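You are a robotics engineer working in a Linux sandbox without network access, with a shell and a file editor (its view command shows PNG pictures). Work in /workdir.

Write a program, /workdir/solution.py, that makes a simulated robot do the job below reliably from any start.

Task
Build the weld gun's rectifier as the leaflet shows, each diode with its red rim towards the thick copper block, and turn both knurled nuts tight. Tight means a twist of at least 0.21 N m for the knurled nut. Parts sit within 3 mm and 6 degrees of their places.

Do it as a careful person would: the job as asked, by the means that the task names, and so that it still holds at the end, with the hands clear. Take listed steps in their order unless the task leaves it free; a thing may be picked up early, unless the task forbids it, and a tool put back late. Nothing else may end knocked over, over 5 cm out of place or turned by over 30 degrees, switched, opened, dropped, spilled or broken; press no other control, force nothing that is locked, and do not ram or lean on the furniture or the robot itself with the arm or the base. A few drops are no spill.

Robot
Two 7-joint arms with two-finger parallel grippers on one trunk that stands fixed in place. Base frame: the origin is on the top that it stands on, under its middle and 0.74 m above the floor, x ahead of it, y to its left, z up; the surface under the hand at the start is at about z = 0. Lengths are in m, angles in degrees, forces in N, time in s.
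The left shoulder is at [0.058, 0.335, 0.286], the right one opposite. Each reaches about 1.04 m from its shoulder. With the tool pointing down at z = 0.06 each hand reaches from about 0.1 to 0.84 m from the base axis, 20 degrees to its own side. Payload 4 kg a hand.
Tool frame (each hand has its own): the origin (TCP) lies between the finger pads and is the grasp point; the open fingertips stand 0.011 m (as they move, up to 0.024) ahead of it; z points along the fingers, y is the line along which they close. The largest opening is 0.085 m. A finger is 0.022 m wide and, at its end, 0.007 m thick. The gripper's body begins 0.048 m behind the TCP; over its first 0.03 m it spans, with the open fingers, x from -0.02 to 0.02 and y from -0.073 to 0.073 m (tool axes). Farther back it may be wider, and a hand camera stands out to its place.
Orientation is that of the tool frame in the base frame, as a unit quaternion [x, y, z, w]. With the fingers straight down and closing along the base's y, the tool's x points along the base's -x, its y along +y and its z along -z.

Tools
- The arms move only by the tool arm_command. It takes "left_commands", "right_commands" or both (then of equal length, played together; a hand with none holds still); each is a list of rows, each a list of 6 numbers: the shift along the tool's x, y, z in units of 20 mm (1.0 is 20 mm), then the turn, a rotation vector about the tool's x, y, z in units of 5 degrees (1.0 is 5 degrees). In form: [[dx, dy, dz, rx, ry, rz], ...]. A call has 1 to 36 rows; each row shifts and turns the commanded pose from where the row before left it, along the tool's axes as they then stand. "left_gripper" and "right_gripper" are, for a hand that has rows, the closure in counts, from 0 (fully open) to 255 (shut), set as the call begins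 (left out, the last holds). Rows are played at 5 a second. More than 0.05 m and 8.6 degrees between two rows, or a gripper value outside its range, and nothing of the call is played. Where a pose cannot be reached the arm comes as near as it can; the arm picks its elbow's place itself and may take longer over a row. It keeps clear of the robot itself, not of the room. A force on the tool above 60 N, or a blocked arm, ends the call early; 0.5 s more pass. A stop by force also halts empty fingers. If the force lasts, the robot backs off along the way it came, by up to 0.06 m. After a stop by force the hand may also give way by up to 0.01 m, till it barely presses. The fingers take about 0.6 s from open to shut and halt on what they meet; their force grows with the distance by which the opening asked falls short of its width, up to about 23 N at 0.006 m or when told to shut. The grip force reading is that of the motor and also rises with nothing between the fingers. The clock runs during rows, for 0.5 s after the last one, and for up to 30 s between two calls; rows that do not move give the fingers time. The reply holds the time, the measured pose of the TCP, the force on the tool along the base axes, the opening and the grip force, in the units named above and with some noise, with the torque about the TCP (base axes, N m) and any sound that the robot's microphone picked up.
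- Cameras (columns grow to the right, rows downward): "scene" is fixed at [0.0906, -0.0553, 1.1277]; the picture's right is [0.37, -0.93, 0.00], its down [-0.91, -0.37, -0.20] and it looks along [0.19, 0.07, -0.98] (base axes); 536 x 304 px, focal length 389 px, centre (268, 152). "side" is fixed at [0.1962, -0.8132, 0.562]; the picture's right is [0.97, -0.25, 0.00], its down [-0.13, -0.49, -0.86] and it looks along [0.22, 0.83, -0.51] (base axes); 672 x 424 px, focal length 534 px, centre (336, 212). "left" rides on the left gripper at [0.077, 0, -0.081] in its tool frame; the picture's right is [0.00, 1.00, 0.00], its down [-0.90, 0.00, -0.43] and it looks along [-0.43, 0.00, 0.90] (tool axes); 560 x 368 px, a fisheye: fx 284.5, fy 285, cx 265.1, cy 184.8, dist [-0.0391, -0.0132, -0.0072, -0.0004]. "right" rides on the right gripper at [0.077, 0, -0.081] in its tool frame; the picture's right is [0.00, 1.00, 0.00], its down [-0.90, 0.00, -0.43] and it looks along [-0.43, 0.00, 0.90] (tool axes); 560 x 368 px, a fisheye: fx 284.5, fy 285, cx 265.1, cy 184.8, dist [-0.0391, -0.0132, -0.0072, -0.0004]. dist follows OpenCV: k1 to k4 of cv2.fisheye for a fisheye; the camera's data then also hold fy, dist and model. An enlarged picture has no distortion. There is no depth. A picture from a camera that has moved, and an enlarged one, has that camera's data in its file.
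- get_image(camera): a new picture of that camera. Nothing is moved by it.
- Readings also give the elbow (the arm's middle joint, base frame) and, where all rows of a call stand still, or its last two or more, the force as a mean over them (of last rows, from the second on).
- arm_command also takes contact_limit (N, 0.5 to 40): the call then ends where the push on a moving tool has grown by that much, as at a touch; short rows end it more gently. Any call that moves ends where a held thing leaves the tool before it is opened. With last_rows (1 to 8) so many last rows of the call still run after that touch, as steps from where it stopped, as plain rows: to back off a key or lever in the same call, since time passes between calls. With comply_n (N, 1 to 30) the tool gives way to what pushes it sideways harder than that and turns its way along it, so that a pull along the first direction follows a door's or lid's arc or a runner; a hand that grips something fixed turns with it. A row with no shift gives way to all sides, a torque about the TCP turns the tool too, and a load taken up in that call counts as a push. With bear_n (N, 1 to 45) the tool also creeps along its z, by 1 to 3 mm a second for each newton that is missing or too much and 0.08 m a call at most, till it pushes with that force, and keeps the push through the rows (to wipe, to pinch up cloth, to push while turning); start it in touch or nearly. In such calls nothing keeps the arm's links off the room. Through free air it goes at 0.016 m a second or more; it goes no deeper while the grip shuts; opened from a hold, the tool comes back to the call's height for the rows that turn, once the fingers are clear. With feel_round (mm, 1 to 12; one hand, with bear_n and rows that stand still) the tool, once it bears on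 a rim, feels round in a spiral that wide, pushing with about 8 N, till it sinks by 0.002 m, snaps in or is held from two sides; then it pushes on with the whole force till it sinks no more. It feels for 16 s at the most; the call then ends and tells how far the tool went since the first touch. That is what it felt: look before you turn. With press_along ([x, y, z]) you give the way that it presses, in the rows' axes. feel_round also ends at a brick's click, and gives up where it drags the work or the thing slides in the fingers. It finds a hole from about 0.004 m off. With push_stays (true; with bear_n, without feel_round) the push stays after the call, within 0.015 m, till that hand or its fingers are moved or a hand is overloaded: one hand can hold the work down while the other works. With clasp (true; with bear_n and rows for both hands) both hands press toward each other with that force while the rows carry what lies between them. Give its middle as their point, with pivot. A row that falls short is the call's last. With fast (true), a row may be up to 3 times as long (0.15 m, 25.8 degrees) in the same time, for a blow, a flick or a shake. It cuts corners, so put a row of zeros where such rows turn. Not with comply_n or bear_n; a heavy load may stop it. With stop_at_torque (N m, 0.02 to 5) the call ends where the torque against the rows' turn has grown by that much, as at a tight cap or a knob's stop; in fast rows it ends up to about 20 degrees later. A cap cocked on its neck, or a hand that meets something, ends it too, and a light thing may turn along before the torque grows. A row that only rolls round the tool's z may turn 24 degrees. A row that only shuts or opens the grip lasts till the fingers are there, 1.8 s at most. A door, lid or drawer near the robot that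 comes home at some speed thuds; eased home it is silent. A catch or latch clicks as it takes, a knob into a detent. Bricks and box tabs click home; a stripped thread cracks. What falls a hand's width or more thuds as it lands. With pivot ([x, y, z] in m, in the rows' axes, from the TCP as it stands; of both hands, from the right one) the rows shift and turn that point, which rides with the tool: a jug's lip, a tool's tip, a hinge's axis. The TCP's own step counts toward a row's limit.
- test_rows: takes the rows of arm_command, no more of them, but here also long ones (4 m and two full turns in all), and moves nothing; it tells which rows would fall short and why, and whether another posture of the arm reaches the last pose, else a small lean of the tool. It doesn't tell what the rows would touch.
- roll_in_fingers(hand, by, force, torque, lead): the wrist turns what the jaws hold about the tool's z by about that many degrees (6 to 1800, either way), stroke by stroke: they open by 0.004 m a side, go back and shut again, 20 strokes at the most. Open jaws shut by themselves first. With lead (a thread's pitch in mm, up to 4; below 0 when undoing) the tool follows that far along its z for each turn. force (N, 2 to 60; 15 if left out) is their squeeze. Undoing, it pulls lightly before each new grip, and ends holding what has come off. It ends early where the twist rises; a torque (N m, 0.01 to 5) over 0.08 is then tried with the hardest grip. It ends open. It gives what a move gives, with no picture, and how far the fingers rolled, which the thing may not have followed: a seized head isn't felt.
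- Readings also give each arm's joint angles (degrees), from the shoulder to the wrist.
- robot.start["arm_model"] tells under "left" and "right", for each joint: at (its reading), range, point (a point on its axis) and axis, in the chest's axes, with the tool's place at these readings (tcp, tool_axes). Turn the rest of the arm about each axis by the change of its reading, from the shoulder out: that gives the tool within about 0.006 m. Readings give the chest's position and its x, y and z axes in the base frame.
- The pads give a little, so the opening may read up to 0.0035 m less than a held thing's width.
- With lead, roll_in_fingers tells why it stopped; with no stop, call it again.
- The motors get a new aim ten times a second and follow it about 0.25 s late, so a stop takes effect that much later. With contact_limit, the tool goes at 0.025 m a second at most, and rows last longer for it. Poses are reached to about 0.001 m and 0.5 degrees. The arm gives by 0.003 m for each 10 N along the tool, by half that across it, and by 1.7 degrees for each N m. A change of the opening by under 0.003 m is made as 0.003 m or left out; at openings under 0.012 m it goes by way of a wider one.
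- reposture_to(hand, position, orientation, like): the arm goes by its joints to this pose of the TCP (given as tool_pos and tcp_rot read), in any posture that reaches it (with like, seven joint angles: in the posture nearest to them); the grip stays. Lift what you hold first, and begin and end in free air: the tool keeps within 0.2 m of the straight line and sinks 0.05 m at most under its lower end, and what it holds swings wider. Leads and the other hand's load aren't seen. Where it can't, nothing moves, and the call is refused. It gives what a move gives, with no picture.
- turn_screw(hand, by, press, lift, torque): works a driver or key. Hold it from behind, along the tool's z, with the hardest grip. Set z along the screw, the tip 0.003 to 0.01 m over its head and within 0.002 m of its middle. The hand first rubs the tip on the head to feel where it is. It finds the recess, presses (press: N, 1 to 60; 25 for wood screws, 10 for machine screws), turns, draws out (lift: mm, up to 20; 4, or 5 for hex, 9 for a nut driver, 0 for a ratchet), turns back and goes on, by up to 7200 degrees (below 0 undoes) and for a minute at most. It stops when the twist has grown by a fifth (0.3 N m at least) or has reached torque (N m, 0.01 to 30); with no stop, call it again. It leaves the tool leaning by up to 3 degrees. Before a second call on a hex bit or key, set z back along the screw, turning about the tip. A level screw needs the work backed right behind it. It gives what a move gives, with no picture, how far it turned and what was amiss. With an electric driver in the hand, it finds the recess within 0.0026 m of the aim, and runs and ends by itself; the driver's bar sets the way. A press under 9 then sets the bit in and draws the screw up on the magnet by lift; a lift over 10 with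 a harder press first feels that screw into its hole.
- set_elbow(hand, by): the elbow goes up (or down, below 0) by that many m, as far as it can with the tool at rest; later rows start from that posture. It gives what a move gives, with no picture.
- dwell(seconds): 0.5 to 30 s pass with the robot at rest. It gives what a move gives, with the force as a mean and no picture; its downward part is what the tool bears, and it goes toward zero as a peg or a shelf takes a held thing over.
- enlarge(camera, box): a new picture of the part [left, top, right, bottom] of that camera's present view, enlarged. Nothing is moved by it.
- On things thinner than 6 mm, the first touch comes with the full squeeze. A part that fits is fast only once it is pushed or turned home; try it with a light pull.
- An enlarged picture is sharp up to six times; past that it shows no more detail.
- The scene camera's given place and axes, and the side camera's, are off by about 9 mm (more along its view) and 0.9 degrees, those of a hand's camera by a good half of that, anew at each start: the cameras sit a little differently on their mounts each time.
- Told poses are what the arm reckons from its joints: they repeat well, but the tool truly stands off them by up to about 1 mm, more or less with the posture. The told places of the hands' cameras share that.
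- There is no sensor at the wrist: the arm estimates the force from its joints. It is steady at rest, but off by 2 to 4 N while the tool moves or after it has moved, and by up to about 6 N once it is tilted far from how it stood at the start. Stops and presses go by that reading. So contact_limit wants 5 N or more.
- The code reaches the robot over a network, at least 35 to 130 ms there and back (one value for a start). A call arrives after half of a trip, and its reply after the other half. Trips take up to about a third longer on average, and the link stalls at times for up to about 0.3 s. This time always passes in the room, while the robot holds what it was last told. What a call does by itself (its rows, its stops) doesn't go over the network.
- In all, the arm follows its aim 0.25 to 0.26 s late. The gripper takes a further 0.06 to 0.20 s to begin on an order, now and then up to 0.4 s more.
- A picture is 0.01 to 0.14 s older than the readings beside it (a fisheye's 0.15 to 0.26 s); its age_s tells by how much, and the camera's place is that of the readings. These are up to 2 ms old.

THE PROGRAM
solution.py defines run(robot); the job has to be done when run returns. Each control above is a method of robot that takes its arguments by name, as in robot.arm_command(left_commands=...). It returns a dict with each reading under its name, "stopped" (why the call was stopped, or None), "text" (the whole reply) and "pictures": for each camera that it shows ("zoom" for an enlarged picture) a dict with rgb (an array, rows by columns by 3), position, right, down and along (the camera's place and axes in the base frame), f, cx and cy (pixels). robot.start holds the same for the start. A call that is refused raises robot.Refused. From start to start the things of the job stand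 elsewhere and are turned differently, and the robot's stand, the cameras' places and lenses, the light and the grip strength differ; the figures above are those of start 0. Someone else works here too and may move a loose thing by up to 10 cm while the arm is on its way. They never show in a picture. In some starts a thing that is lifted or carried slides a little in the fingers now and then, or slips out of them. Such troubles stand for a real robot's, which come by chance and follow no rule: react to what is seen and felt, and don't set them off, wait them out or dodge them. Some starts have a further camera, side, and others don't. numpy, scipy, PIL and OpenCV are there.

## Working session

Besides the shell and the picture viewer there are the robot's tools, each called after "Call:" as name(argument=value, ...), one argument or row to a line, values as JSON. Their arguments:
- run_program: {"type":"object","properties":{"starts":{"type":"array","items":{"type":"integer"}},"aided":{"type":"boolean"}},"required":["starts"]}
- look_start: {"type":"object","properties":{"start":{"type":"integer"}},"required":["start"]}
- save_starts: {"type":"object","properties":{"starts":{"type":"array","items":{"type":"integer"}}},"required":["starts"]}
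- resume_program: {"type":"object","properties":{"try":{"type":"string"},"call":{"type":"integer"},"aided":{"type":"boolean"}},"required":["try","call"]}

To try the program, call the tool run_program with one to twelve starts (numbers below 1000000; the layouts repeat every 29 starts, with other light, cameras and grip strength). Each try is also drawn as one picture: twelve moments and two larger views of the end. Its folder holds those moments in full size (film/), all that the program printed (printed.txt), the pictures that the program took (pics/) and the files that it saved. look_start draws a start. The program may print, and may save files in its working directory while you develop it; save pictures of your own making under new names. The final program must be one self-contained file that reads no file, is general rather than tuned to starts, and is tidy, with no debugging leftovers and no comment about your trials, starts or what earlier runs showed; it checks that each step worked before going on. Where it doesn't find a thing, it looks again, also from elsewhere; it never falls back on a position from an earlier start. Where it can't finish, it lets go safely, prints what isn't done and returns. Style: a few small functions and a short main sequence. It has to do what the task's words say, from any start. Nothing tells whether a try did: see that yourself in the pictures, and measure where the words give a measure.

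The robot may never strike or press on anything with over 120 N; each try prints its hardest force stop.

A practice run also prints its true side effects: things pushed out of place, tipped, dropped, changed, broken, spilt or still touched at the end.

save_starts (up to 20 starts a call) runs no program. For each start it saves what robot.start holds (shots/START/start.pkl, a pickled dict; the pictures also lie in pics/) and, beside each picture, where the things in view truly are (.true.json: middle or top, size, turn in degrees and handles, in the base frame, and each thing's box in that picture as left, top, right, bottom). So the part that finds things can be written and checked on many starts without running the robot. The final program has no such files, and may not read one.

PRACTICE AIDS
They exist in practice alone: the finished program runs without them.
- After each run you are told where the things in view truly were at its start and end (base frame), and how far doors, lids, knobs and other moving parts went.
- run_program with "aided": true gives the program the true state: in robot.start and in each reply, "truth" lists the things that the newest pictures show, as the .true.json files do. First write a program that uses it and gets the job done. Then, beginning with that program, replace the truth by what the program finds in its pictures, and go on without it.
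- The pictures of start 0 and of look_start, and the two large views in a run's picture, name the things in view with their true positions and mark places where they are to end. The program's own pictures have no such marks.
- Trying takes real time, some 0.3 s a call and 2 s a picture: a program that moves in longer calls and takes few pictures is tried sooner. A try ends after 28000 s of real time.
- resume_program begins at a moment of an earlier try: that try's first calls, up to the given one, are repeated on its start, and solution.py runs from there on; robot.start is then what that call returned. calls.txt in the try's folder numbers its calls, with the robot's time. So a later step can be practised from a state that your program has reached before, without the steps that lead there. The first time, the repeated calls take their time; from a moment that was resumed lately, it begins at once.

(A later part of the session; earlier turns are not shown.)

```bash
cd /workdir; cat src/h_handle.py
```

```text
# ---------------------------------------------------------------- picking up and putting down

def forget(cell, part):
    cell.parts.remove(part)
    for arm in cell.arms:
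        arm.load = None if arm.load is part else arm.load


def move_part(cell, part, pose):
    """Notes the part's new pose; the stack goes with the tie plate."""
    for rider in cell.stack if part.kind is BASE else ():
        rider.pose = pose @ inverse(part.pose) @ rider.pose
    part.pose = pose


def locate(arm, part, span, slack=ON_BENCH):
    """Measures where a standing part is. Returns whether it was seen."""
    pose, score, picture = examine(arm, part, span, slack)
    if score < 0.4:
        return False
    move_part(arm.cell, part, levelled(pose, part.pose[2, 3]))
    if part.kind is BASE and arm.cell.stack:
        pose, edges = refine(picture, part.shape, pose, (0.6, 0.6, 0, 0, 0, 0.4), sum(screens_for(arm, part), []),
                             searches=(1.0, 0.6, 0.4))
        log('   bare', six_of(inverse(part.pose) @ pose), edges)
        part.pose = levelled(pose, 0)
    return True


def check_hold(arm):
    """Measures how the load sits in the fingers."""
    part = arm.load
    if not arm.gripping:
        raise Trouble(f'the {part.kind.name} is not in the fingers')
    part.pose = arm.tool @ arm.hold
    pose, score, _ = examine(arm, part, 6 * MM, IN_HAND)
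    if score < 0.35:
        raise Trouble(f'the {part.kind.name} has shifted in the fingers')
    arm.hold = inverse(arm.tool) @ pose


def grip(arm, part, grasp):
    """Feels its way from just above onto the part, and shuts the fingers."""
    arm.settle(part.pose @ grasp @ shift(z=-0.025), within=0.6 * MM)
    arm.feel(part.pose @ grasp, 3 * MM)
    if np.linalg.norm((arm.tool - part.pose @ grasp)[:3, 3]) > 2.5 * MM:
        raise Trouble(f'something is in the way of the {part.kind.name}')
    arm.jaws(0)
    hold = inverse(arm.tool) @ part.pose
    arm.load, arm.hold = part, shift(y=inverse(grasp)[1, 3] - hold[1, 3]) @ hold
    log(' grip', arm.side[0], part.kind.name, arm.opening * 1000, arm.read('wrist_force'))
    if not arm.gripping:
        raise Trouble(f'the fingers did not close on the {part.kind.name}')


def take(pick):
    """Goes to the part, looking at it on the way in, and grips it."""
    _, arm, part, part.pose, grasp = pick
    arm.jaws(part.kind.gape)
    travel(arm, part.pose @ grasp @ shift(z=-0.08))
    for span in (15 * MM, 4 * MM):
        if not locate(arm, part, span):
            forget(arm.cell, part)
            raise Trouble(f'the {part.kind.name} is not where it was')
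        arm.slide(part.pose @ grasp @ shift(z=-0.04), 0.01)
    grip(arm, part, grasp)


def pick_up(pick):
    take(pick)
    if pick.arm.slide(raised(pick.arm.tool, pick.part.kind.lift), 0.006):
        raise Trouble(f'the {pick.part.kind.name} did not come up')
    check_hold(pick.arm)


def slide_part(cell, part, suits):
    """Slides a part along the bench to where suits() holds, and looks for it anew."""
    pick, tools = plan_slide(cell, part, suits)
    arm, kind = pick.arm, part.kind
    log('SLIDE', kind.name, arm.side, pick.pose @ pick.grasp, tools[-1], pick.part.kind.grip, pick.part.kind.yaws)
    part.kind = pick.part.kind
    try:
        take(pick._replace(part=part))
        arm.follow(line(arm.tool, raised(arm.tool, 3 * MM)) + tools[1:], contact_limit=20)
        arm.feel(raised(arm.tool, -3 * MM))
        let_go(arm, arm.tool @ arm.hold)
    finally:
        part.kind = kind
    forget(cell, part)


def lower(arm, pose):
    """Lowers the load, the last millimetres slowly, till it touches. Returns how far it stays above the pose."""
    tool = pose @ inverse(arm.hold)
    if arm.tool[2, 3] - tool[2, 3] < 8 * MM or not arm.feel(raised(tool, 5 * MM), 4 * MM):
        arm.feel(raised(tool, -4 * MM))
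    log(' low', arm.side[0], arm.tool @ arm.hold, arm.read('wrist_force'))
    return arm.tool[2, 3] - tool[2, 3]


def let_go(arm, pose):
    """Opens the fingers, notes the part at that pose and draws the hand back."""
    part, arm.load = arm.load, None
    arm.jaws(part.kind.gape)
    part.pose = pose
    arm.slide(arm.tool @ shift(z=-0.06), 0.012)
    return part


def put_aside(arm, suits):
    """Puts the load down on a free spot at which suits() holds."""
    part, grasp = arm.load, inverse(arm.hold)
    for spot in free_spots(arm.cell, part):
        room, spot = best_place(arm, part, grasp, spot)
        with imagine(part, pose=spot):
            if room < AMPLE_ROOM / 2 or not suits():
                continue
        log('ASIDE', spot)
        travel(arm, raised(spot, 0.04) @ grasp)
        if lower(arm, spot) < 5 * MM:
            let_go(arm, spot)
            return
        arm.slide(raised(spot, 0.04) @ grasp)
    raise Trouble(f'there is no room to put the {part.kind.name} down')


def hand_over(giver):
    """Passes a diode to the other hand, which takes it from the other face. Returns that hand."""
    cell, taker, part = giver.cell, giver.other, giver.load
    side = np.sign(giver.shoulder[1])
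    travel(giver, tool_frame([0.4, 0, 0.46], -90 * side, 90))
    check_hold(giver)
    over = shift(z=part.shape.height) @ turn(x=180) @ turn(z=90)
    part.kind = TURNED_OVER[part.kind]
    part.shape, giver.hold = part.kind.shape, giver.hold @ over
    grasp, = grasps(part, 0)
    part.pose = min((giver.tool @ giver.hold @ turn(z=angle) for angle in (0, 180)),
                    key=lambda pose: abs(posture(taker.side, pose @ grasp)[5]))
    taker.jaws(part.kind.gape)
    go(taker, part.pose @ grasp @ shift(z=-0.08))
    for slack in (ANYHOW, (2, 2, 2, 1, 1, 0)):
        pose, score, _ = examine(taker, part, 4 * MM, slack)
        if score < 0.35:
            raise Trouble('the diode was not seen in the other hand')
        part.pose = shift(*(pose - part.pose)[:3, 3]) @ part.pose
        taker.slide(part.pose @ grasp @ shift(z=-0.04), 0.01)
    grip(taker, part, grasp)
    giver.load = None
    giver.jaws(OPEN)
    giver.slide(giver.tool @ shift(z=-0.07), 0.012)
    check_hold(taker)
    return taker


# ---------------------------------------------------------------- building the stack

NEAR = (1.5, 1.5, 1, 0, 0, 0.5)
SEARCH = [(0, 0), (0, 0), (1, 0), (-1, 0), (0, 1), (0, -1), (1, 1), (-1, -1), (1, -1), (-1, 1)]


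def view_base(arm, tool):
    """Measures the tie plate from high above the tool's pose, looking past the load."""
    base = arm.cell.base
    for span in (15 * MM, 110 * MM, 15 * MM):
        view = tool_frame([*base.pose[:2, 3], 0.26], yaw_of(tool)) @ shift(-0.073)
        travel(arm, overhead(arm.side, view, 0))
        if locate(arm, base, span) and span < 0.1:
            return
    raise Trouble('the tie plate is not where it was')


def line_up(arm, step):
    """Brings the load just above its guide. Returns its place, in the tie plate's frame."""
    cell, part = arm.cell, arm.load
    base = cell.base
    place = inverse(base.pose) @ best_place(arm, part, inverse(arm.hold), place_of(cell, step))[1]
    view_base(arm, base.pose @ place @ inverse(arm.hold))
    if step.gate < step.place[2, 3] + 5 * MM:
        below = cell.stack[-1]
        if not locate(arm, below, 3 * MM):
            raise Trouble(f'the {below.kind.name} is not in its place')
        place[:2, 3] = (inverse(base.pose) @ below.pose)[:2, 3]
    check_hold(arm)
    go(arm, raised(base.pose @ place, OVER_STUDS - place[2, 3]) @ inverse(arm.hold))
    check_hold(arm)
    arm.settle(raised(base.pose @ place, OVER_STUDS - place[2, 3]) @ inverse(arm.hold), within=0.7 * MM)
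    if arm.feel(raised(base.pose @ place, step.gate + 5 * MM - place[2, 3]) @ inverse(arm.hold), 3 * MM):
        raise Trouble(f'the {part.kind.name} caught on a stud')
    return place


def hangs_level(arm):
    check_hold(arm)
    return tilt_of(arm.tool @ arm.hold) < 3.5


def seat(arm, step):
    """Lowers the load over its guide; where it catches, it lifts it and tries close by. Returns where it sits."""
    base, place = arm.cell.base, line_up(arm, step)
    depth = step.gate - place[2, 3]
    for dx, dy in SEARCH:
        check_hold(arm)
        locate(arm, base, 2 * MM, NEAR)
        pose = base.pose @ place @ shift(dx * MM, dy * MM)
        arm.settle(raised(pose, depth + 4 * MM) @ inverse(arm.hold))
        if not arm.feel(raised(pose, depth - 6 * MM) @ inverse(arm.hold)) and hangs_level(arm):
            lower(arm, pose)
        level = hangs_level(arm)
        left = (arm.tool @ arm.hold)[2, 3] - pose[2, 3]
        log(' seat', step.kind.name, level, left * 1000, arm.tool @ arm.hold, arm.read('wrist_force'))
        if level and left < min(0.45 * depth, 4 * MM):
            return base.pose @ place
        arm.slide(raised(arm.tool, depth + 6 * MM - left), 6 * MM)
    raise Trouble(f'the {step.kind.name} does not go down to its place')


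def sits(arm, part, place):
    """Looks whether the part lies level at its place."""
    pose, score, _ = examine(arm, part, 3 * MM, (2, 2, 1, 1.5, 1.5, 2))
    part.pose = levelled(pose, place[2, 3])
    return score > 0.4 and np.linalg.norm((pose - place)[:3, 3]) < 3 * MM and tilt_of(pose) < 4


def turn_nut(arm):
    """Turns the nut between the fingers until it is tight, and leaves it."""
    nut, stopped = arm.load, None
    for _ in range(8):
        stopped = stopped or arm.cell.call('roll_in_fingers', hand=arm.side, by=1800, torque=TIGHT, lead=PITCH)
        log('ROLL', stopped, arm.cell.readings.get('fingers rolled'), arm.tool, arm.read('joint angles'))
        if stopped:
            break
    if 'torque' not in str(stopped):
        raise Trouble(f'the {nut.kind.name} does not get tight: {stopped}')


def fit(arm, step):
    """Builds the load in and looks whether it sits."""
    pose = seat(arm, step)
    if step.kind is NUT:
        turn_nut(arm)
        pose = levelled(pose, NUT_SEAT)
    part = let_go(arm, pose)
    arm.slide(raised(arm.tool, max(0.0, 0.15 - arm.tool[2, 3])))
    if not sits(arm, part, pose):
        log('NOT IN PLACE', part.kind.name)
    part.built_in = True


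def retighten(cell, nut):
    pick = choose_pick(cell, [nut], (0,), lambda _: AMPLE_ROOM)
    take(pick)
    turn_nut(pick.arm)
    let_go(pick.arm, nut.pose)


def fetch(cell, step):
    """Picks up a part for the step, or else makes that possible."""
    survey(cell)
    parts = [part for part in cell.parts if part.kind in (step.kind, TURNED_OVER.get(step.kind)) and not part.built_in]
    if not parts or missing(cell, [BASE]):
        raise Trouble(f'the {step.kind.name if not parts else BASE.name} was not found')
    if not cell.stack and not base_is_served(cell):
        slide_part(cell, cell.base, lambda: base_is_served(cell))
    elif pick := direct_pick(cell, parts, step) or any_pick(cell, parts):
        log('PICK', step.kind.name, pick.arm.side, pick.pose @ pick.grasp, pick.merit)
        pick_up(pick)
    else:
        slide_part(cell, parts[0], lambda: any_pick(cell, parts[:1]))


def advance(cell, step):
    """Does the next thing that the step needs: fetch, turn over, put aside or fit. Tells whether it is done."""
    arm = next((arm for arm in cell.arms if arm.load), None)
    if arm is None:
        fetch(cell, step)
        return False
    part, upright = arm.load, arm.hold[2, 2] < -0.99
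    if part.kind is not step.kind and upright:
        hand_over(arm)
    elif (part.kind is step.kind and (upright or step.kind is not NUT)
          and best_place(arm, part, inverse(arm.hold), place_of(cell, step))[0] > LEAST_ROOM):
        fit(arm, step)
    else:
        put_aside(arm, lambda: direct_pick(cell, [part], step))
    return part.built_in


def recover(cell):
    for arm in cell.arms:
        if arm.load and not arm.gripping:
            forget(cell, arm.load)
            arm.jaws(arm.opening + 0.014)
        if arm.tool[2, 3] < 0.17:
            arm.slide(raised(arm.tool, 0.17 - arm.tool[2, 3]), 0.01)


def run(robot):
    cell = Cell(robot)
    for arm in cell.arms:
        arm.slide(overhead(arm.side, arm.tool, 0.36))
    find_leaflet(cell)
    for arm in cell.arms[::-1]:
        calibrate(arm)
    cell.parts, cell.stands = [], []
    for step in STEPS:
        lost = 0
        for _ in range(10):
            try:
                if advance(cell, step):
                    break
            except Trouble as trouble:
                log('TROUBLE', trouble)
                recover(cell)
                if 'not found' in str(trouble):
                    raise
        else:
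            raise Trouble('gave up')
    retighten(cell, [part for part in cell.stack if part.kind is NUT and apart(part.pose, place_of(cell, STEPS[-2])) < .01][0])
    for arm in cell.arms:
        park(arm)
```

```bash
cd /workdir; cat off.py rl.py tr.py sub.py lib0.py t4.py; ls runs/016_start101 | head -30; ls shots | head -50
```

```text
# offline cell built from the true layout
import glob
for f in sorted(glob.glob('/workdir/src/[a-z]_*.py')): exec(compile(open(f).read(),f,'exec'))
from lib0 import truth, start
np.set_printoptions(precision=3,suppress=True,linewidth=200)
def log(*a,**k): pass
NAME={'tie plate':BASE,'insulating sleeve':SLEEVE,'insulating board':BOARD,'thin copper plate':PLATE,'welding diode':DIODE,'thick copper block':BLOCK,'thrust puck':PUCK,'disc spring':SPRING,'steel yoke':YOKE,'knurled nut':NUT}
class R: pass
def all_truth(s):
    T=truth(s)
    if s+29<=48:
        for t in truth(s+29):
            if not any(t['name']==o['name'] and np.linalg.norm(np.subtract(t['centre'],o['centre']))<.01 for o in T): T.append(t)
    return T
def make_cell(s):
    r=R(); r.start=start(s); cell=Cell(r); T=all_truth(s)
    t=[t for t in T if t['name']=='leaflet'][0]; pose=flat(*t['centre'][:2],t['yaw']+90)@shift(-.097)
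    cell.leaflet=pose
    cell.fixed+=[(LEAFLET,pose@LEAFLET_UPRIGHT),(WALL,flat(*moved(pose,[.1,0,0])[:2],90*round(yaw_of(pose)/90)))]
    for t in T:
        k=NAME.get(t['name'])
        if k:
            h,st=STANDS.get(k,(0,None)); p=flat(*t['centre'][:2],t['yaw']+180*(k is BLOCK),h*MM)@shift(*-k.shape.middle[:2])
            cell.parts.append(Part(k,p))
            if st: cell.stands.append((st,raised(p,-h*MM)))
    return cell
def put(arm,tool,opening=.06):
    r=arm.cell.readings; s=arm.side; q=posture(s,tool)
    r[s+'_tool_pos']=tool[:3,3]; r[s+'_tcp_rot']=Rotation.from_matrix(tool[:3,:3]).as_quat(); r[s+'_gripper_width']=opening
    r[s+'_elbow']=linkage(s,q)[0]; r[s+'_joint angles']=[0]*6+[q[5]*(1 if s=='left' else -1)]
exec(open('/workdir/off.py').read())
from mont import mont
import json
from PIL import Image
def load(f,mount=np.eye(4)):
    d=json.load(open(f[:-4]+'.json')); d['rgb']=np.array(Image.open(f).convert('RGB')); return Picture(d,mount),d
import re
def mounts(run):
    L=[l for l in open(run+'/log.txt')]; out={}; side=None
    for l in L:
        m=re.search(r'see (\w)',l)
        if m: side=m.group(1)
        if ' mount ' in l: out[side]=twist(np.array(l.split('[')[1].split(']')[0].split(),float)*[MM,MM,MM,1,1,1])
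    return out
def seen(run,n):
    l=[l for l in open(run+'/log.txt') if l.rstrip().endswith('#%d'%n)][0]
    side=re.search(r'see (\w)',l).group(1); v=re.search(r'\((\S+) (\S+) (\S+) y(\S+)',l).groups(); v=list(map(float,v))
    p,d=load(sorted(glob.glob(run+'/pics/*zoom.png'))[n-1],mounts(run)[side])
    f=[f for f in sorted(glob.glob(run+'/pics/*_%s.png'%{'l':'left','r':'right'}[side])) if not f.split('/')[-1].startswith('000')][0]
    p.bench=bench_tone(load(f)[0])
    return p,d,flat(v[0]*MM,v[1]*MM,v[3],v[2]*MM)
import sys,glob,re
# usage: tr.py RUN [n context] : first occurrence of each trouble
run=sys.argv[1]; ctx=int(sys.argv[2]) if len(sys.argv)>2 else 0
for d in sorted(glob.glob(f'runs/{run}*')):
    L=open(d+'/log.txt').read().split('\n'); seen={}
    print('==',d[5:],[l for l in L if ' real ' in l][-1:])
    for i,l in enumerate(L):
        if re.search('TROUBLE|NOT IN PLACE|ASIDE|SLIDE|Error|LOST',l):
            k=re.sub(r'[\d.-]+','',l)
            seen.setdefault(k,[]).append(i)
    for k,v in seen.items():
        for l in L[max(0,v[0]-ctx):v[0]]: print('     ',re.sub(r' d \[[^]]*\]','',l)[:130])
        print(' x%d L%d'%(len(v),v[0]+1),L[v[0]][:150])
def sub(p,a,b,n=1):
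    p=p if '/' in p or p.endswith('.py') else __import__('glob').glob(f'/workdir/src/{p}_*.py')[0]
    s=open(p).read(); assert s.count(a)>=1,('NOT FOUND',p,a); assert n==0 or s.count(a)==n,('COUNT',s.count(a),a); open(p,'w').write(s.replace(a,b))
def cut(p,a,b,new):
    p=p if '/' in p or p.endswith('.py') else __import__('glob').glob(f'/workdir/src/{p}_*.py')[0]
    s=open(p).read(); i=s.index(a); j=s.index(b,i+1) if b else len(s); open(p,'w').write(s[:i]+new+s[j:])
import json,pickle,glob,numpy as np
def truth(s):
    out=[]
    for c in ['scene','side','left','right']:
        try: d=json.load(open(f'/workdir/shots/{s}/pics/000_{c}.true.json'))
        except FileNotFoundError: continue
        for t in d['things']:
            if not any(t['name']==o['name'] and t['centre']==o['centre'] for o in out): out.append(t)
    return out
def start(s): return pickle.load(open(f'/workdir/shots/{s}/start.pkl','rb'))
exec(open('/workdir/off.py').read())
import time,sys
def desc(pick):
    lean=round(np.degrees(np.arcsin(pick.grasp[:2,2]@pick.grasp[:2,0]/np.linalg.norm(pick.grasp[:2,0]))))
    return pick.arm.side[0]+(str(lean) if lean else '')+('!%d'%(pick.merit*1000) if pick.merit<.005 else '')
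def do_slide(c,p,suits,out):
    pick,tools=plan_slide(c,p,suits); new=raised(tools[-1],-.003)@inverse(pick.pose@pick.grasp)@p.pose
    out.append('[slide %s %s g%s y%s d%.2f t%d]'%(p.kind.name.split()[-1],desc(pick),pick.part.kind.grip[0],pick.part.kind.yaws[0],apart(new,p.pose),wrap(yaw_of(new)-yaw_of(p.pose)))); p.pose=new
for s in map(int,sys.argv[1:]) if len(sys.argv)>1 else range(29):
    c=make_cell(s); t0=time.time(); out=[]
    try:
      if not base_is_served(c): do_slide(c,c.base,lambda:base_is_served(c),out)
      for step in STEPS:
       for k in range(5):
        parts=[p for p in c.parts if p.kind in (step.kind,TURNED_OVER.get(step.kind)) and not p.built_in]
        d=direct_pick(c,parts,step); pick=d or any_pick(c,parts)
        if not pick:
            do_slide(c,parts[0],lambda:any_pick(c,parts[:1]),out); continue
        p=pick.part
        if d: out.append(desc(pick)); break
        for n,spot in enumerate(free_spots(c,p)):
            room,spot=best_place(pick.arm,p,pick.grasp,spot)
            if room>AMPLE_ROOM/2:
                with imagine(p,pose=spot): ok=direct_pick(c,[p],step)
                if ok: p.pose=spot; out.append('*%s(%.2f,%.2f)'%(desc(pick),*spot[:2,3])); break
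        else: raise Trouble('no spot '+p.kind.name)
       p.kind=step.kind; p.shape=p.kind.shape; p.pose=place_of(c,step); p.built_in=True
    except Trouble as e: out.append('TROUBLE '+str(e))
    print(s,' '.join(out),'%.0fs'%(time.time()-t0),flush=True)
calls.txt
film
film.png
log.txt
pics
printed.txt
see001.jpg
see002.jpg
see003.jpg
see004.jpg
see005.jpg
see006.jpg
see007.jpg
see008.jpg
see009.jpg
see010.jpg
see011.jpg
see012.jpg
see013.jpg
see014.jpg
see015.jpg
see016.jpg
see017.jpg
see018.jpg
see019.jpg
see020.jpg
see021.jpg
see022.jpg
see023.jpg
see024.jpg
0
1
10
11
12
13
14
15
16
17
18
19
2
20
21
22
23
24
25
26
27
28
29
3
30
31
32
33
34
35
36
37
38
39
4
40
41
42
43
44
45
46
47
48
5
6
7
8
9
```

View /workdir/start0/pics/000_side.png

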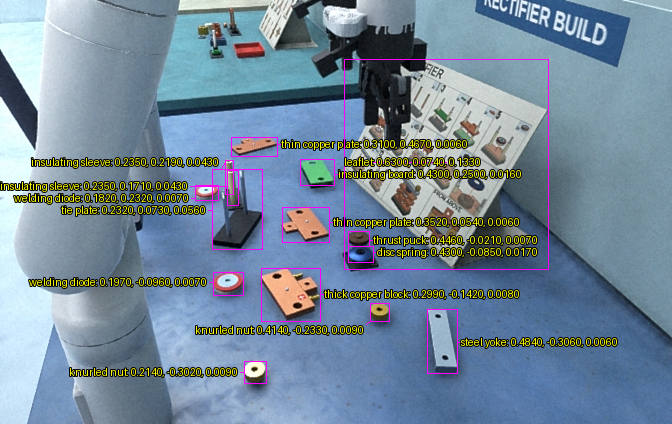

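```bash
cd /workdir; python3 tr.py 016 2>/dev/null | head -150
```

```text
== 016_start100 ['167 real 263 cpu 17 ']
 x9 L110 165 TROUBLE the left hand has no free way 
== 016_start101 ['422 real 621 cpu 28 ']
 x1 L132 265 ASIDE (400.0 0.0 0.0 y0.0 t0.0) 
 x1 L140 301 TROUBLE the fingers did not close on the insulating board 
 x7 L151 330 TROUBLE the insulating board is not where it was 
== 016_start102 ['272 real 474 cpu 37 ']
 x1 L153 267 TROUBLE the right hand did not get there: stopped in row 19 (right hand): the held thing left the tool; the commanded pose is now the measured one
 x8 L156 272 TROUBLE the insulating board cannot be brought within reach 
== 016_start103 ['386 real 634 cpu 34 ']
 x1 L168 310 TROUBLE the right hand did not get there: stopped in row 9 (right hand): the held thing left the tool; the commanded pose is now the measured one 
 x10 L192 365 TROUBLE the right hand has no free way 
== 016_start104 ['1944 real 5194 cpu 103 ']
 x1 L236 481 SLIDE thin copper plate left (309.9 131.5 22.9 y88.7 t0.0) (349.9 131.5 25.9 y88.7 t0.0) (30, 0) (0, 180) 
 x1 L353 1242 TROUBLE the knurled nut does not get tight: None 
 x7 L432 1422 TROUBLE the knurled nut does not go down to its place 
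== 016_start105 ['473 real 775 cpu 45 ']
 x10 L247 457 TROUBLE the right hand has no free way 
== 016_start106 ['1055 real 1902 cpu 79 ']
 x1 L121 204 TROUBLE the right hand did not get there: stopped in row 7 (right hand): the held thing left the tool; the commanded pose is now the measured one 
 x1 L187 307 TROUBLE the sleeve does not go down to its place 
 x1 L333 659 TROUBLE the thin copper plate did not come up 
 x2 L342 694 TROUBLE the left hand did not get there: stopped in row 17 (left hand): the held thing left the tool; the commanded pose is now the measured one 
 x2 L345 699 SLIDE thin copper plate left (275.8 98.5 22.9 y91.9 t0.0) (349.9 152.0 25.9 y116.9 t0.0) (-30, 0) (30, 210) 
 x1 L350 720 TROUBLE the fingers did not close on the thin copper plate 
 x2 L441 911 TROUBLE the thin copper plate does not go down to its place 
 x1 L521 1055 TROUBLE the thin copper plate cannot be brought within reach 
== 016_start107 ['2031 real 5424 cpu 108 ']
 x1 L355 1331 TROUBLE the knurled nut does not get tight: None 
 x7 L435 1507 TROUBLE the knurled nut does not go down to its place 
== 016_start108 ['362 real 550 cpu 24 ']
 x1 L139 250 TROUBLE the right hand did not get there: stopped in row 14 (right hand): the held thing left the tool; the commanded pose is now the measured one
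 x8 L145 263 TROUBLE the insulating board is not where it was 
== 016_start109 ['586 real 895 cpu 37 ']
 x1 L175 330 TROUBLE the right hand did not get there: stopped in row 10 (right hand): the held thing left the tool; the commanded pose is now the measured one
 x1 L224 453 ASIDE (400.0 0.0 0.0 y135.0 t0.0) 
 x2 L234 504 TROUBLE the left hand did not get there: stopped in row 4 (left hand): the held thing left the tool; the commanded pose is now the measured one 
 x3 L257 583 TROUBLE the left hand did not get there: stopped in row 19 (left hand): the arm was blocked (upper arm on something outside); the commanded pose i
```

```bash
cd /workdir; for s in 102 103 106 108 109; do echo == $s; cat runs/016_start$s/printed.txt | head -20; grep -n -B8 -A3 "held thing" runs/016_start$s/log.txt | cut -c1-170; done | head -220
```

```text
== 102
EXC Trouble('gave up')
145-236  seat sleeve True 0.206 (276.6 -41.8 12.7 y45.6 t0.3) [ 0.5 -1.2  1.9] 
146-241   see r sleeve (276.6 -41.5 13.0 y45.4 t0.4) d [0.2 0.7 0.5 | 0.0 0.4 -0.3] score 0.87 #83
147-241 PICK insulating board right (428.6 201.1 33.3 y89.9 t0.0) 0.011 
148-248  go r (428.6 201.1 113.3 y89.9 t0.0) elbow 0.05 [ 47  58 -21  52  18  73  25] 
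149-248   see r insulating board (428.7 200.3 13.9 y90.0 t0.0) d [-0.8 -0.1 -0.1 | 0.0 0.0 0.1] score 0.91 #84
150-250   see r insulating board (428.9 199.9 14.1 y90.0 t0.0) d [-0.4 -0.2 0.1 | -0.0 -0.0 0.0] score 0.91 #85
151-261  grip r insulating board 52.100 [0.1 0.  0.2] 
152-262   see r insulating board (428.9 201.0 45.0 y89.7 t0.3) d [0.9 0.9 0.6 | 0.2 0.2 -0.3] score 0.95 #86
153:267 TROUBLE the right hand did not get there: stopped in row 19 (right hand): the held thing left the tool; the commanded pose is now the measured one 
154-272  go r (360.0 -200.0 460.0 y0.0 t20.0) elbow 0.01 [ 39 -11   4  91  12  83 -34] 
155-272   see r insulating board (273.6 -1.1 14.0 y14.7 t0.0) d [-2.8 1.2 -0.0 | -0.0 -0.0 -3.3] score 0.52 #87
156-272 TROUBLE the insulating board cannot be brought within reach 
== 103
EXC Trouble('gave up')
160-283  seat insulating board True 2.778 (56.5 151.7 15.3 y21.3 t0.1) [-0.7  1.9  1.5] 
161-288   see r insulating board (56.4 151.3 13.2 y21.4 t0.2) d [0.1 0.6 0.7 | -0.2 -0.1 -0.3] score 0.92 #88
162-288 PICK thin copper plate right (280.6 -88.7 17.6 y131.5 t0.0) 0.010 
163-295  go r (280.6 -88.7 97.6 y131.5 t0.0) elbow 0.06 [ 29  25 -24 125  18  34  65] 
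164-295   see r thin copper plate (291.8 -82.2 0.0 y131.5 t0.0) d [-2.5 -0.7 0.0 | 0.0 0.0 -0.0] score 0.82 #89
165-297   see r thin copper plate (291.7 -82.1 0.4 y131.6 t0.0) d [0.1 0.1 0.4 | -0.0 0.0 0.1] score 0.85 #90
166-305  grip r thin copper plate 72.000 [-0.2  0.8  0.3] 
167-307   see r thin copper plate (290.6 -82.6 30.7 y131.7 t0.5) d [-0.2 1.2 0.2 | -0.0 0.5 0.1] score 0.91 #91
168:310 TROUBLE the right hand did not get there: stopped in row 9 (right hand): the held thing left the tool; the commanded pose is now the measured one 
169-316  go r (360.0 -200.0 460.0 y0.0 t20.0) elbow 0.00 [ 26 -10  -5  91  10  82 -32] 
170-316   see r thin copper plate (256.4 -13.7 -0.0 y105.6 t0.0) d [-0.9 -1.0 -0.0 | 0.0 0.0 -2.4] score 0.82 #92
171-316 PICK thin copper plate right (244.8 -16.9 17.6 y105.6 t0.0) 0.011 
== 106
EXC Trouble('gave up')
113-179  seat sleeve True 0.679 (358.3 -24.2 13.2 y44.0 t0.6) [-1.9  3.4  8.5] 
114-184   see r sleeve (358.2 -24.2 12.9 y44.3 t0.8) d [-0.2 -0.1 0.4 | -0.1 0.8 -0.1] score 0.91 #60
115-184 PICK sleeve right (235.5 170.7 74.7 y75.5 t0.0) 0.008 
116-189  go r (235.5 170.7 154.7 y75.5 t0.0) elbow 0.06 [ 59  40 -21  81  16  62  -7] 
117-189   see r sleeve (235.6 169.6 6.0 y75.9 t0.0) d [-1.1 -0.4 -0.0 | -0.0 -0.0 0.5] score 0.86 #61
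118-191   see r sleeve (235.4 168.8 6.0 y76.3 t0.0) d [-0.8 0.0 0.0 | -0.0 0.0 0.4] score 0.85 #62
119-198  grip r sleeve 13.700 [-1.6  3.  -0.4] 
120-201   see r sleeve (236.2 168.9 81.7 y76.3 t0.7) d [0.3 0.0 -0.1 | 0.3 0.4 0.0] score 0.99 #63
121:204 TROUBLE the right hand did not get there: stopped in row 7 (right hand): the held thing left the tool; the commanded pose is now the measured one 
122-209  go r (360.0 -200.0 460.0 y0.0 t20.0) elbow 0.01 [ 25 -10  -7  91   9  82 -32] 
123-209   see r sleeve (306.5 156.9 6.0 y0.0 t0.0) d [-0.7 0.9 0.0 | -0.0 0.0 0.0] score 0.08 #64
124-209   see r sleeve (274.8 78.9 6.0 y0.0 t0.0) d [1.9 -6.6 -0.0 | -0.0 0.0 0.0] score 0.67 #65
--
334-668  go l (360.0 200.0 460.0 y0.0 t20.0) elbow 0.01 [ 23 -10  -8  91   9  82 -31] 
335-668   see l thin copper plate (410.5 387.9 -0.0 y-157.0 t0.0) d [-0.9 1.9 -0.0 | 0.0 0.0 -4.0] score 0.54 #183
336-668 PICK thin copper plate left (415.2 376.8 17.6 y23.0 t0.0) 0.012 
337-674  go l (415.2 376.8 97.6 y23.0 t0.0) elbow 0.01 [ -2  25   8 120  -6  35  -9] 
338-674   see l thin copper plate (409.8 387.6 -0.2 y-157.0 t0.0) d [0.8 0.0 -0.2 | -0.0 0.0 -0.1] score 0.77 #184
339-676   see l thin copper plate (408.9 387.0 0.0 y-156.8 t0.0) d [1.0 0.2 0.0 | -0.0 -0.0 0.2] score 0.75 #185
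340-687  grip l thin copper plate 72.000 [-0.3  0.6 -0.2] 
341-689   see l thin copper plate (409.2 387.5 30.6 y-156.7 t0.4) d [-0.3 -0.4 -0.2 | 0.2 -0.4 0.1] score 0.88 #186
342:694 TROUBLE the left hand did not get there: stopped in row 17 (left hand): the held thing left the tool; the commanded pose is now the measured one 
343-699  go l (360.0 200.0 460.0 y0.0 t20.0) elbow 0.00 [ 31 -11  -2  91  10  82 -33] 
344-699   see l thin copper plate (261.7 72.1 -0.1 y-118.1 t0.0) d [-0.1 -2.7 -0.1 | -0.0 0.0 -1.1] score 0.56 #187
345-699 SLIDE thin copper plate left (275.8 98.5 22.9 y91.9 t0.0) (349.9 152.0 25.9 y116.9 t0.0) (-30, 0) (30, 210) 
--
501-1016   see l thin copper plate (318.1 -14.0 69.3 y164.3 t0.6) d [-0.2 -0.1 -0.1 | 0.3 0.6 -0.3] score 0.79 #273
502-1016  seat thin copper plate True 4.779 (318.1 -14.0 69.3 y164.3 t0.6) [-0.4  1.  -1.9] 
503-1018   see l thin copper plate (318.9 -13.7 93.1 y164.5 t0.3) d [0.7 -0.0 0.3 | -0.3 -0.6 0.3] score 0.87 #274
504-1018   see l tie plate (318.6 -15.1 0.2 y164.7 t0.0) d [0.1 -0.2 0.2 | 0.0 0.0 0.1] score 0.46 #275
505-1018    bare [-0.1 0.0 0.2 | 0.0 0.0 -0.0] 0.335 
506-1023   see l thin copper plate (318.6 -17.1 88.2 y164.5 t0.3) d [-0.4 0.1 0.1 | 0.0 -0.0 -0.0] score 0.88 #276
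507-1023  seat thin copper plate True 23.651 (318.6 -17.1 88.2 y164.5 t0.3) [-0.7  1.1  0.8] 
508-1024 TROUBLE the thin copper plate does not go down to its place 
509:1028 TROUBLE the left hand did not get there: stopped in row 5 (left hand): the held thing left the tool; the commanded pose is now the measured one 
510-1032  go l (360.0 200.0 460.0 y0.0 t20.0) elbow 0.01 [ 24 -10  -7  91   9  82 -31] 
511-1032   see l thin copper plate (245.3 98.0 0.0 y-98.9 t0.0) d [2.3 0.0 0.0 | -0.0 -0.0 0.1] score 0.09 #277
512-1036  go l (560.0 200.0 480.0 y0.0 t42.0) elbow 0.01 [ 20   1  -4  88  20  53 -31] 
== 108
EXC Trouble('gave up')
131-222  seat sleeve True 1.567 (107.6 132.6 14.1 y85.1 t0.8) [ 1.7 -1.5  1.8] 
132-227   see r sleeve (106.9 132.4 13.0 y84.3 t0.6) d [0.6 0.3 0.5 | 0.3 0.5 -0.5] score 0.82 #71
133-227 PICK insulating board right (427.4 250.4 33.3 y89.6 t0.0) 0.011 
134-235  go r (427.4 250.4 113.3 y89.6 t0.0) elbow 0.04 [ 53  65 -19  35  17  82  26] 
135-235   see r insulating board (430.0 250.9 14.3 y89.8 t0.0) d [0.6 -2.6 0.3 | 0.0 -0.0 0.2] score 0.81 #72
136-237   see r insulating board (429.9 250.9 14.3 y89.8 t0.0) d [-0.0 0.0 0.3 | -0.0 -0.0 0.0] score 0.91 #73
137-244  grip r insulating board 51.900 [ 1.2 -0.8  2.6] 
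138-246   see r insulating board (430.1 251.6 44.8 y89.9 t0.5) d [0.5 -0.3 0.9 | 0.2 0.4 0.0] score 0.87 #74
139:250 TROUBLE the right hand did not get there: stopped in row 14 (right hand): the held thing left the tool; the commanded pose is now the measured one 
140-256  go r (360.0 -200.0 460.0 y0.0 t20.0) elbow 0.00 [ 27 -10  -5  91   9  82 -31] 
141-256   see r insulating board (162.6 218.0 14.0 y72.0 t0.0) d [0.8 0.1 0.0 | 0.0 -0.0 -0.0] score 0.73 #75
142-256 PICK insulating board right (162.6 218.0 33.3 y72.0 t0.0) 0.009 
== 109
EXC Trouble('gave up')
167-303  seat thin copper plate True 0.443 (538.3 -223.1 16.9 y119.6 t0.4) [-0.8  0.7 -2.2] 
168-308   see r thin copper plate (538.2 -223.9 15.6 y119.6 t0.7) d [0.3 -0.6 -0.9 | 0.5 0.5 -0.1] score 0.81 #89
169-308 PICK diode right (284.0 -26.8 22.9 y60.2 t0.0) 0.012 
170-314  go r (284.0 -26.8 102.9 y60.2 t0.0) elbow 0.04 [ 44  27 -13 116  10  38  -3] 
171-314   see r diode (284.6 -26.2 0.0 y60.2 t0.0) d [0.9 -0.3 0.0 | -0.0 -0.0 -0.0] score 0.93 #90
172-316   see r diode (285.1 -26.1 -0.0 y60.1 t0.0) d [0.4 -0.3 -0.0 | 0.0 -0.0 -0.1] score 0.91 #91
173-326  grip r diode 46.400 [-1.1  1.5  1.9] 
174-328   see r diode (284.8 -25.9 29.7 y60.1 t0.1) d [-0.3 0.3 -0.2 | 0.1 -0.1 -0.0] score 0.80 #92
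175:330 TROUBLE the right hand did not get there: stopped in row 10 (right hand): the held thing left the tool; the commanded pose is now the measured one 
176-335  go r (360.0 -200.0 460.0 y0.0 t20.0) elbow 0.00 [ 31 -10  -2  91  10  83 -33] 
177-335   see r diode (355.0 -52.6 -0.0 y0.1 t0.0) d [-1.8 -1.4 -0.0 | 0.0 0.0 0.1] score 0.77 #93
178-335 PICK diode right (355.0 -52.6 22.9 y45.1 t0.0) 0.012 
--
226-469  low r (400.2 0.2 0.3 y135.1 t0.1) [-1.1  1.7  0. ] 
227-473 PICK turned diode left (400.0 0.0 22.9 y-45.0 t0.0) 0.008 
228-483  go r (658.4 -330.0 724.1 y0.0 t62.0) elbow 0.02 [ 23   8  31  50 -10  61   5] 
229-489  go l (400.0 0.0 102.9 y-45.0 t0.0) elbow 0.01 [47 36  4 98 -4 46  4] 
230-489   see l diode (401.3 0.8 -0.0 y-45.2 t0.0) d [0.3 1.5 -0.0 | -0.0 0.0 -0.2] score 0.60 #120
231-491   see l diode (401.0 1.2 -0.1 y-45.1 t0.0) d [-0.5 0.1 -0.1 | -0.0 -0.0 0.1] score 0.69 #121
232-501  grip l diode 46.000 [ 0.6 -0.4  0.9] 
233-503   see l diode (401.8 0.7 30.2 y-45.0 t1.0) d [0.2 0.4 0.0 | 0.2 -1.0 0.1] score 0.83 #122
234:504 TROUBLE the left hand did not get there: stopped in row 4 (left hand): the held thing left the tool; the commanded pose is now the measured one 
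235-510  go l (360.0 200.0 460.0 y0.0 t20.0) elbow 0.02 [ 47 -11  10  91  14  83 -37] 
236-510   see l diode (390.2 0.1 0.0 y3.8 t0.0) d [0.5 -1.8 0.0 | 0.0 -0.0 3.8] score 0.77 #123
237-510 PICK turned diode left (390.2 0.1 22.9 y-41.2 t0.0) 0.009 
238-517  go l (390.2 0.1 102.9 y-41.2 t0.0) elbow 0.01 [48 35  5 99 -4 46 -1] 
239-517   see l diode (391.9 0.4 -0.0 y-40.8 t0.0) d [1.0 1.4 -0.0 | -0.0 0.0 0.4] score 0.59 #124
240-519   see l diode (391.9 -0.1 -0.1 y-40.8 t0.0) d [0.3 -0.4 -0.1 | -0.0 -0.0 -0.0] score 0.66 #125
241-529  grip l diode 47.200 [-0.5 -0.5  0.2] 
242-531   see l diode (391.3 -0.1 29.6 y-40.7 t0.4) d [-0.6 0.4 -0.6 | -0.0 -0.4 0.1] score 0.78 #126
243:536 TROUBLE the left hand did not get there: stopped in row 24 (left hand): the held thing left the tool; the commanded pose is now the measured one 
244-544  go l (360.0 200.0 460.0 y0.0 t20.0) elbow 0.05 [ -5 -12 -28  90   2  82 -23] 
245-544   see l diode (461.6 -197.9 -0.0 y3.8 t0.0) d [-1.9 -3.8 -0.0 | 0.0 -0.0 3.8] score 0.43 #127
246-547  go l (560.0 200.0 480.0 y0.0 t42.0) elbow 0.01 [ -6   2 -30  87  22  54 -32] 
```

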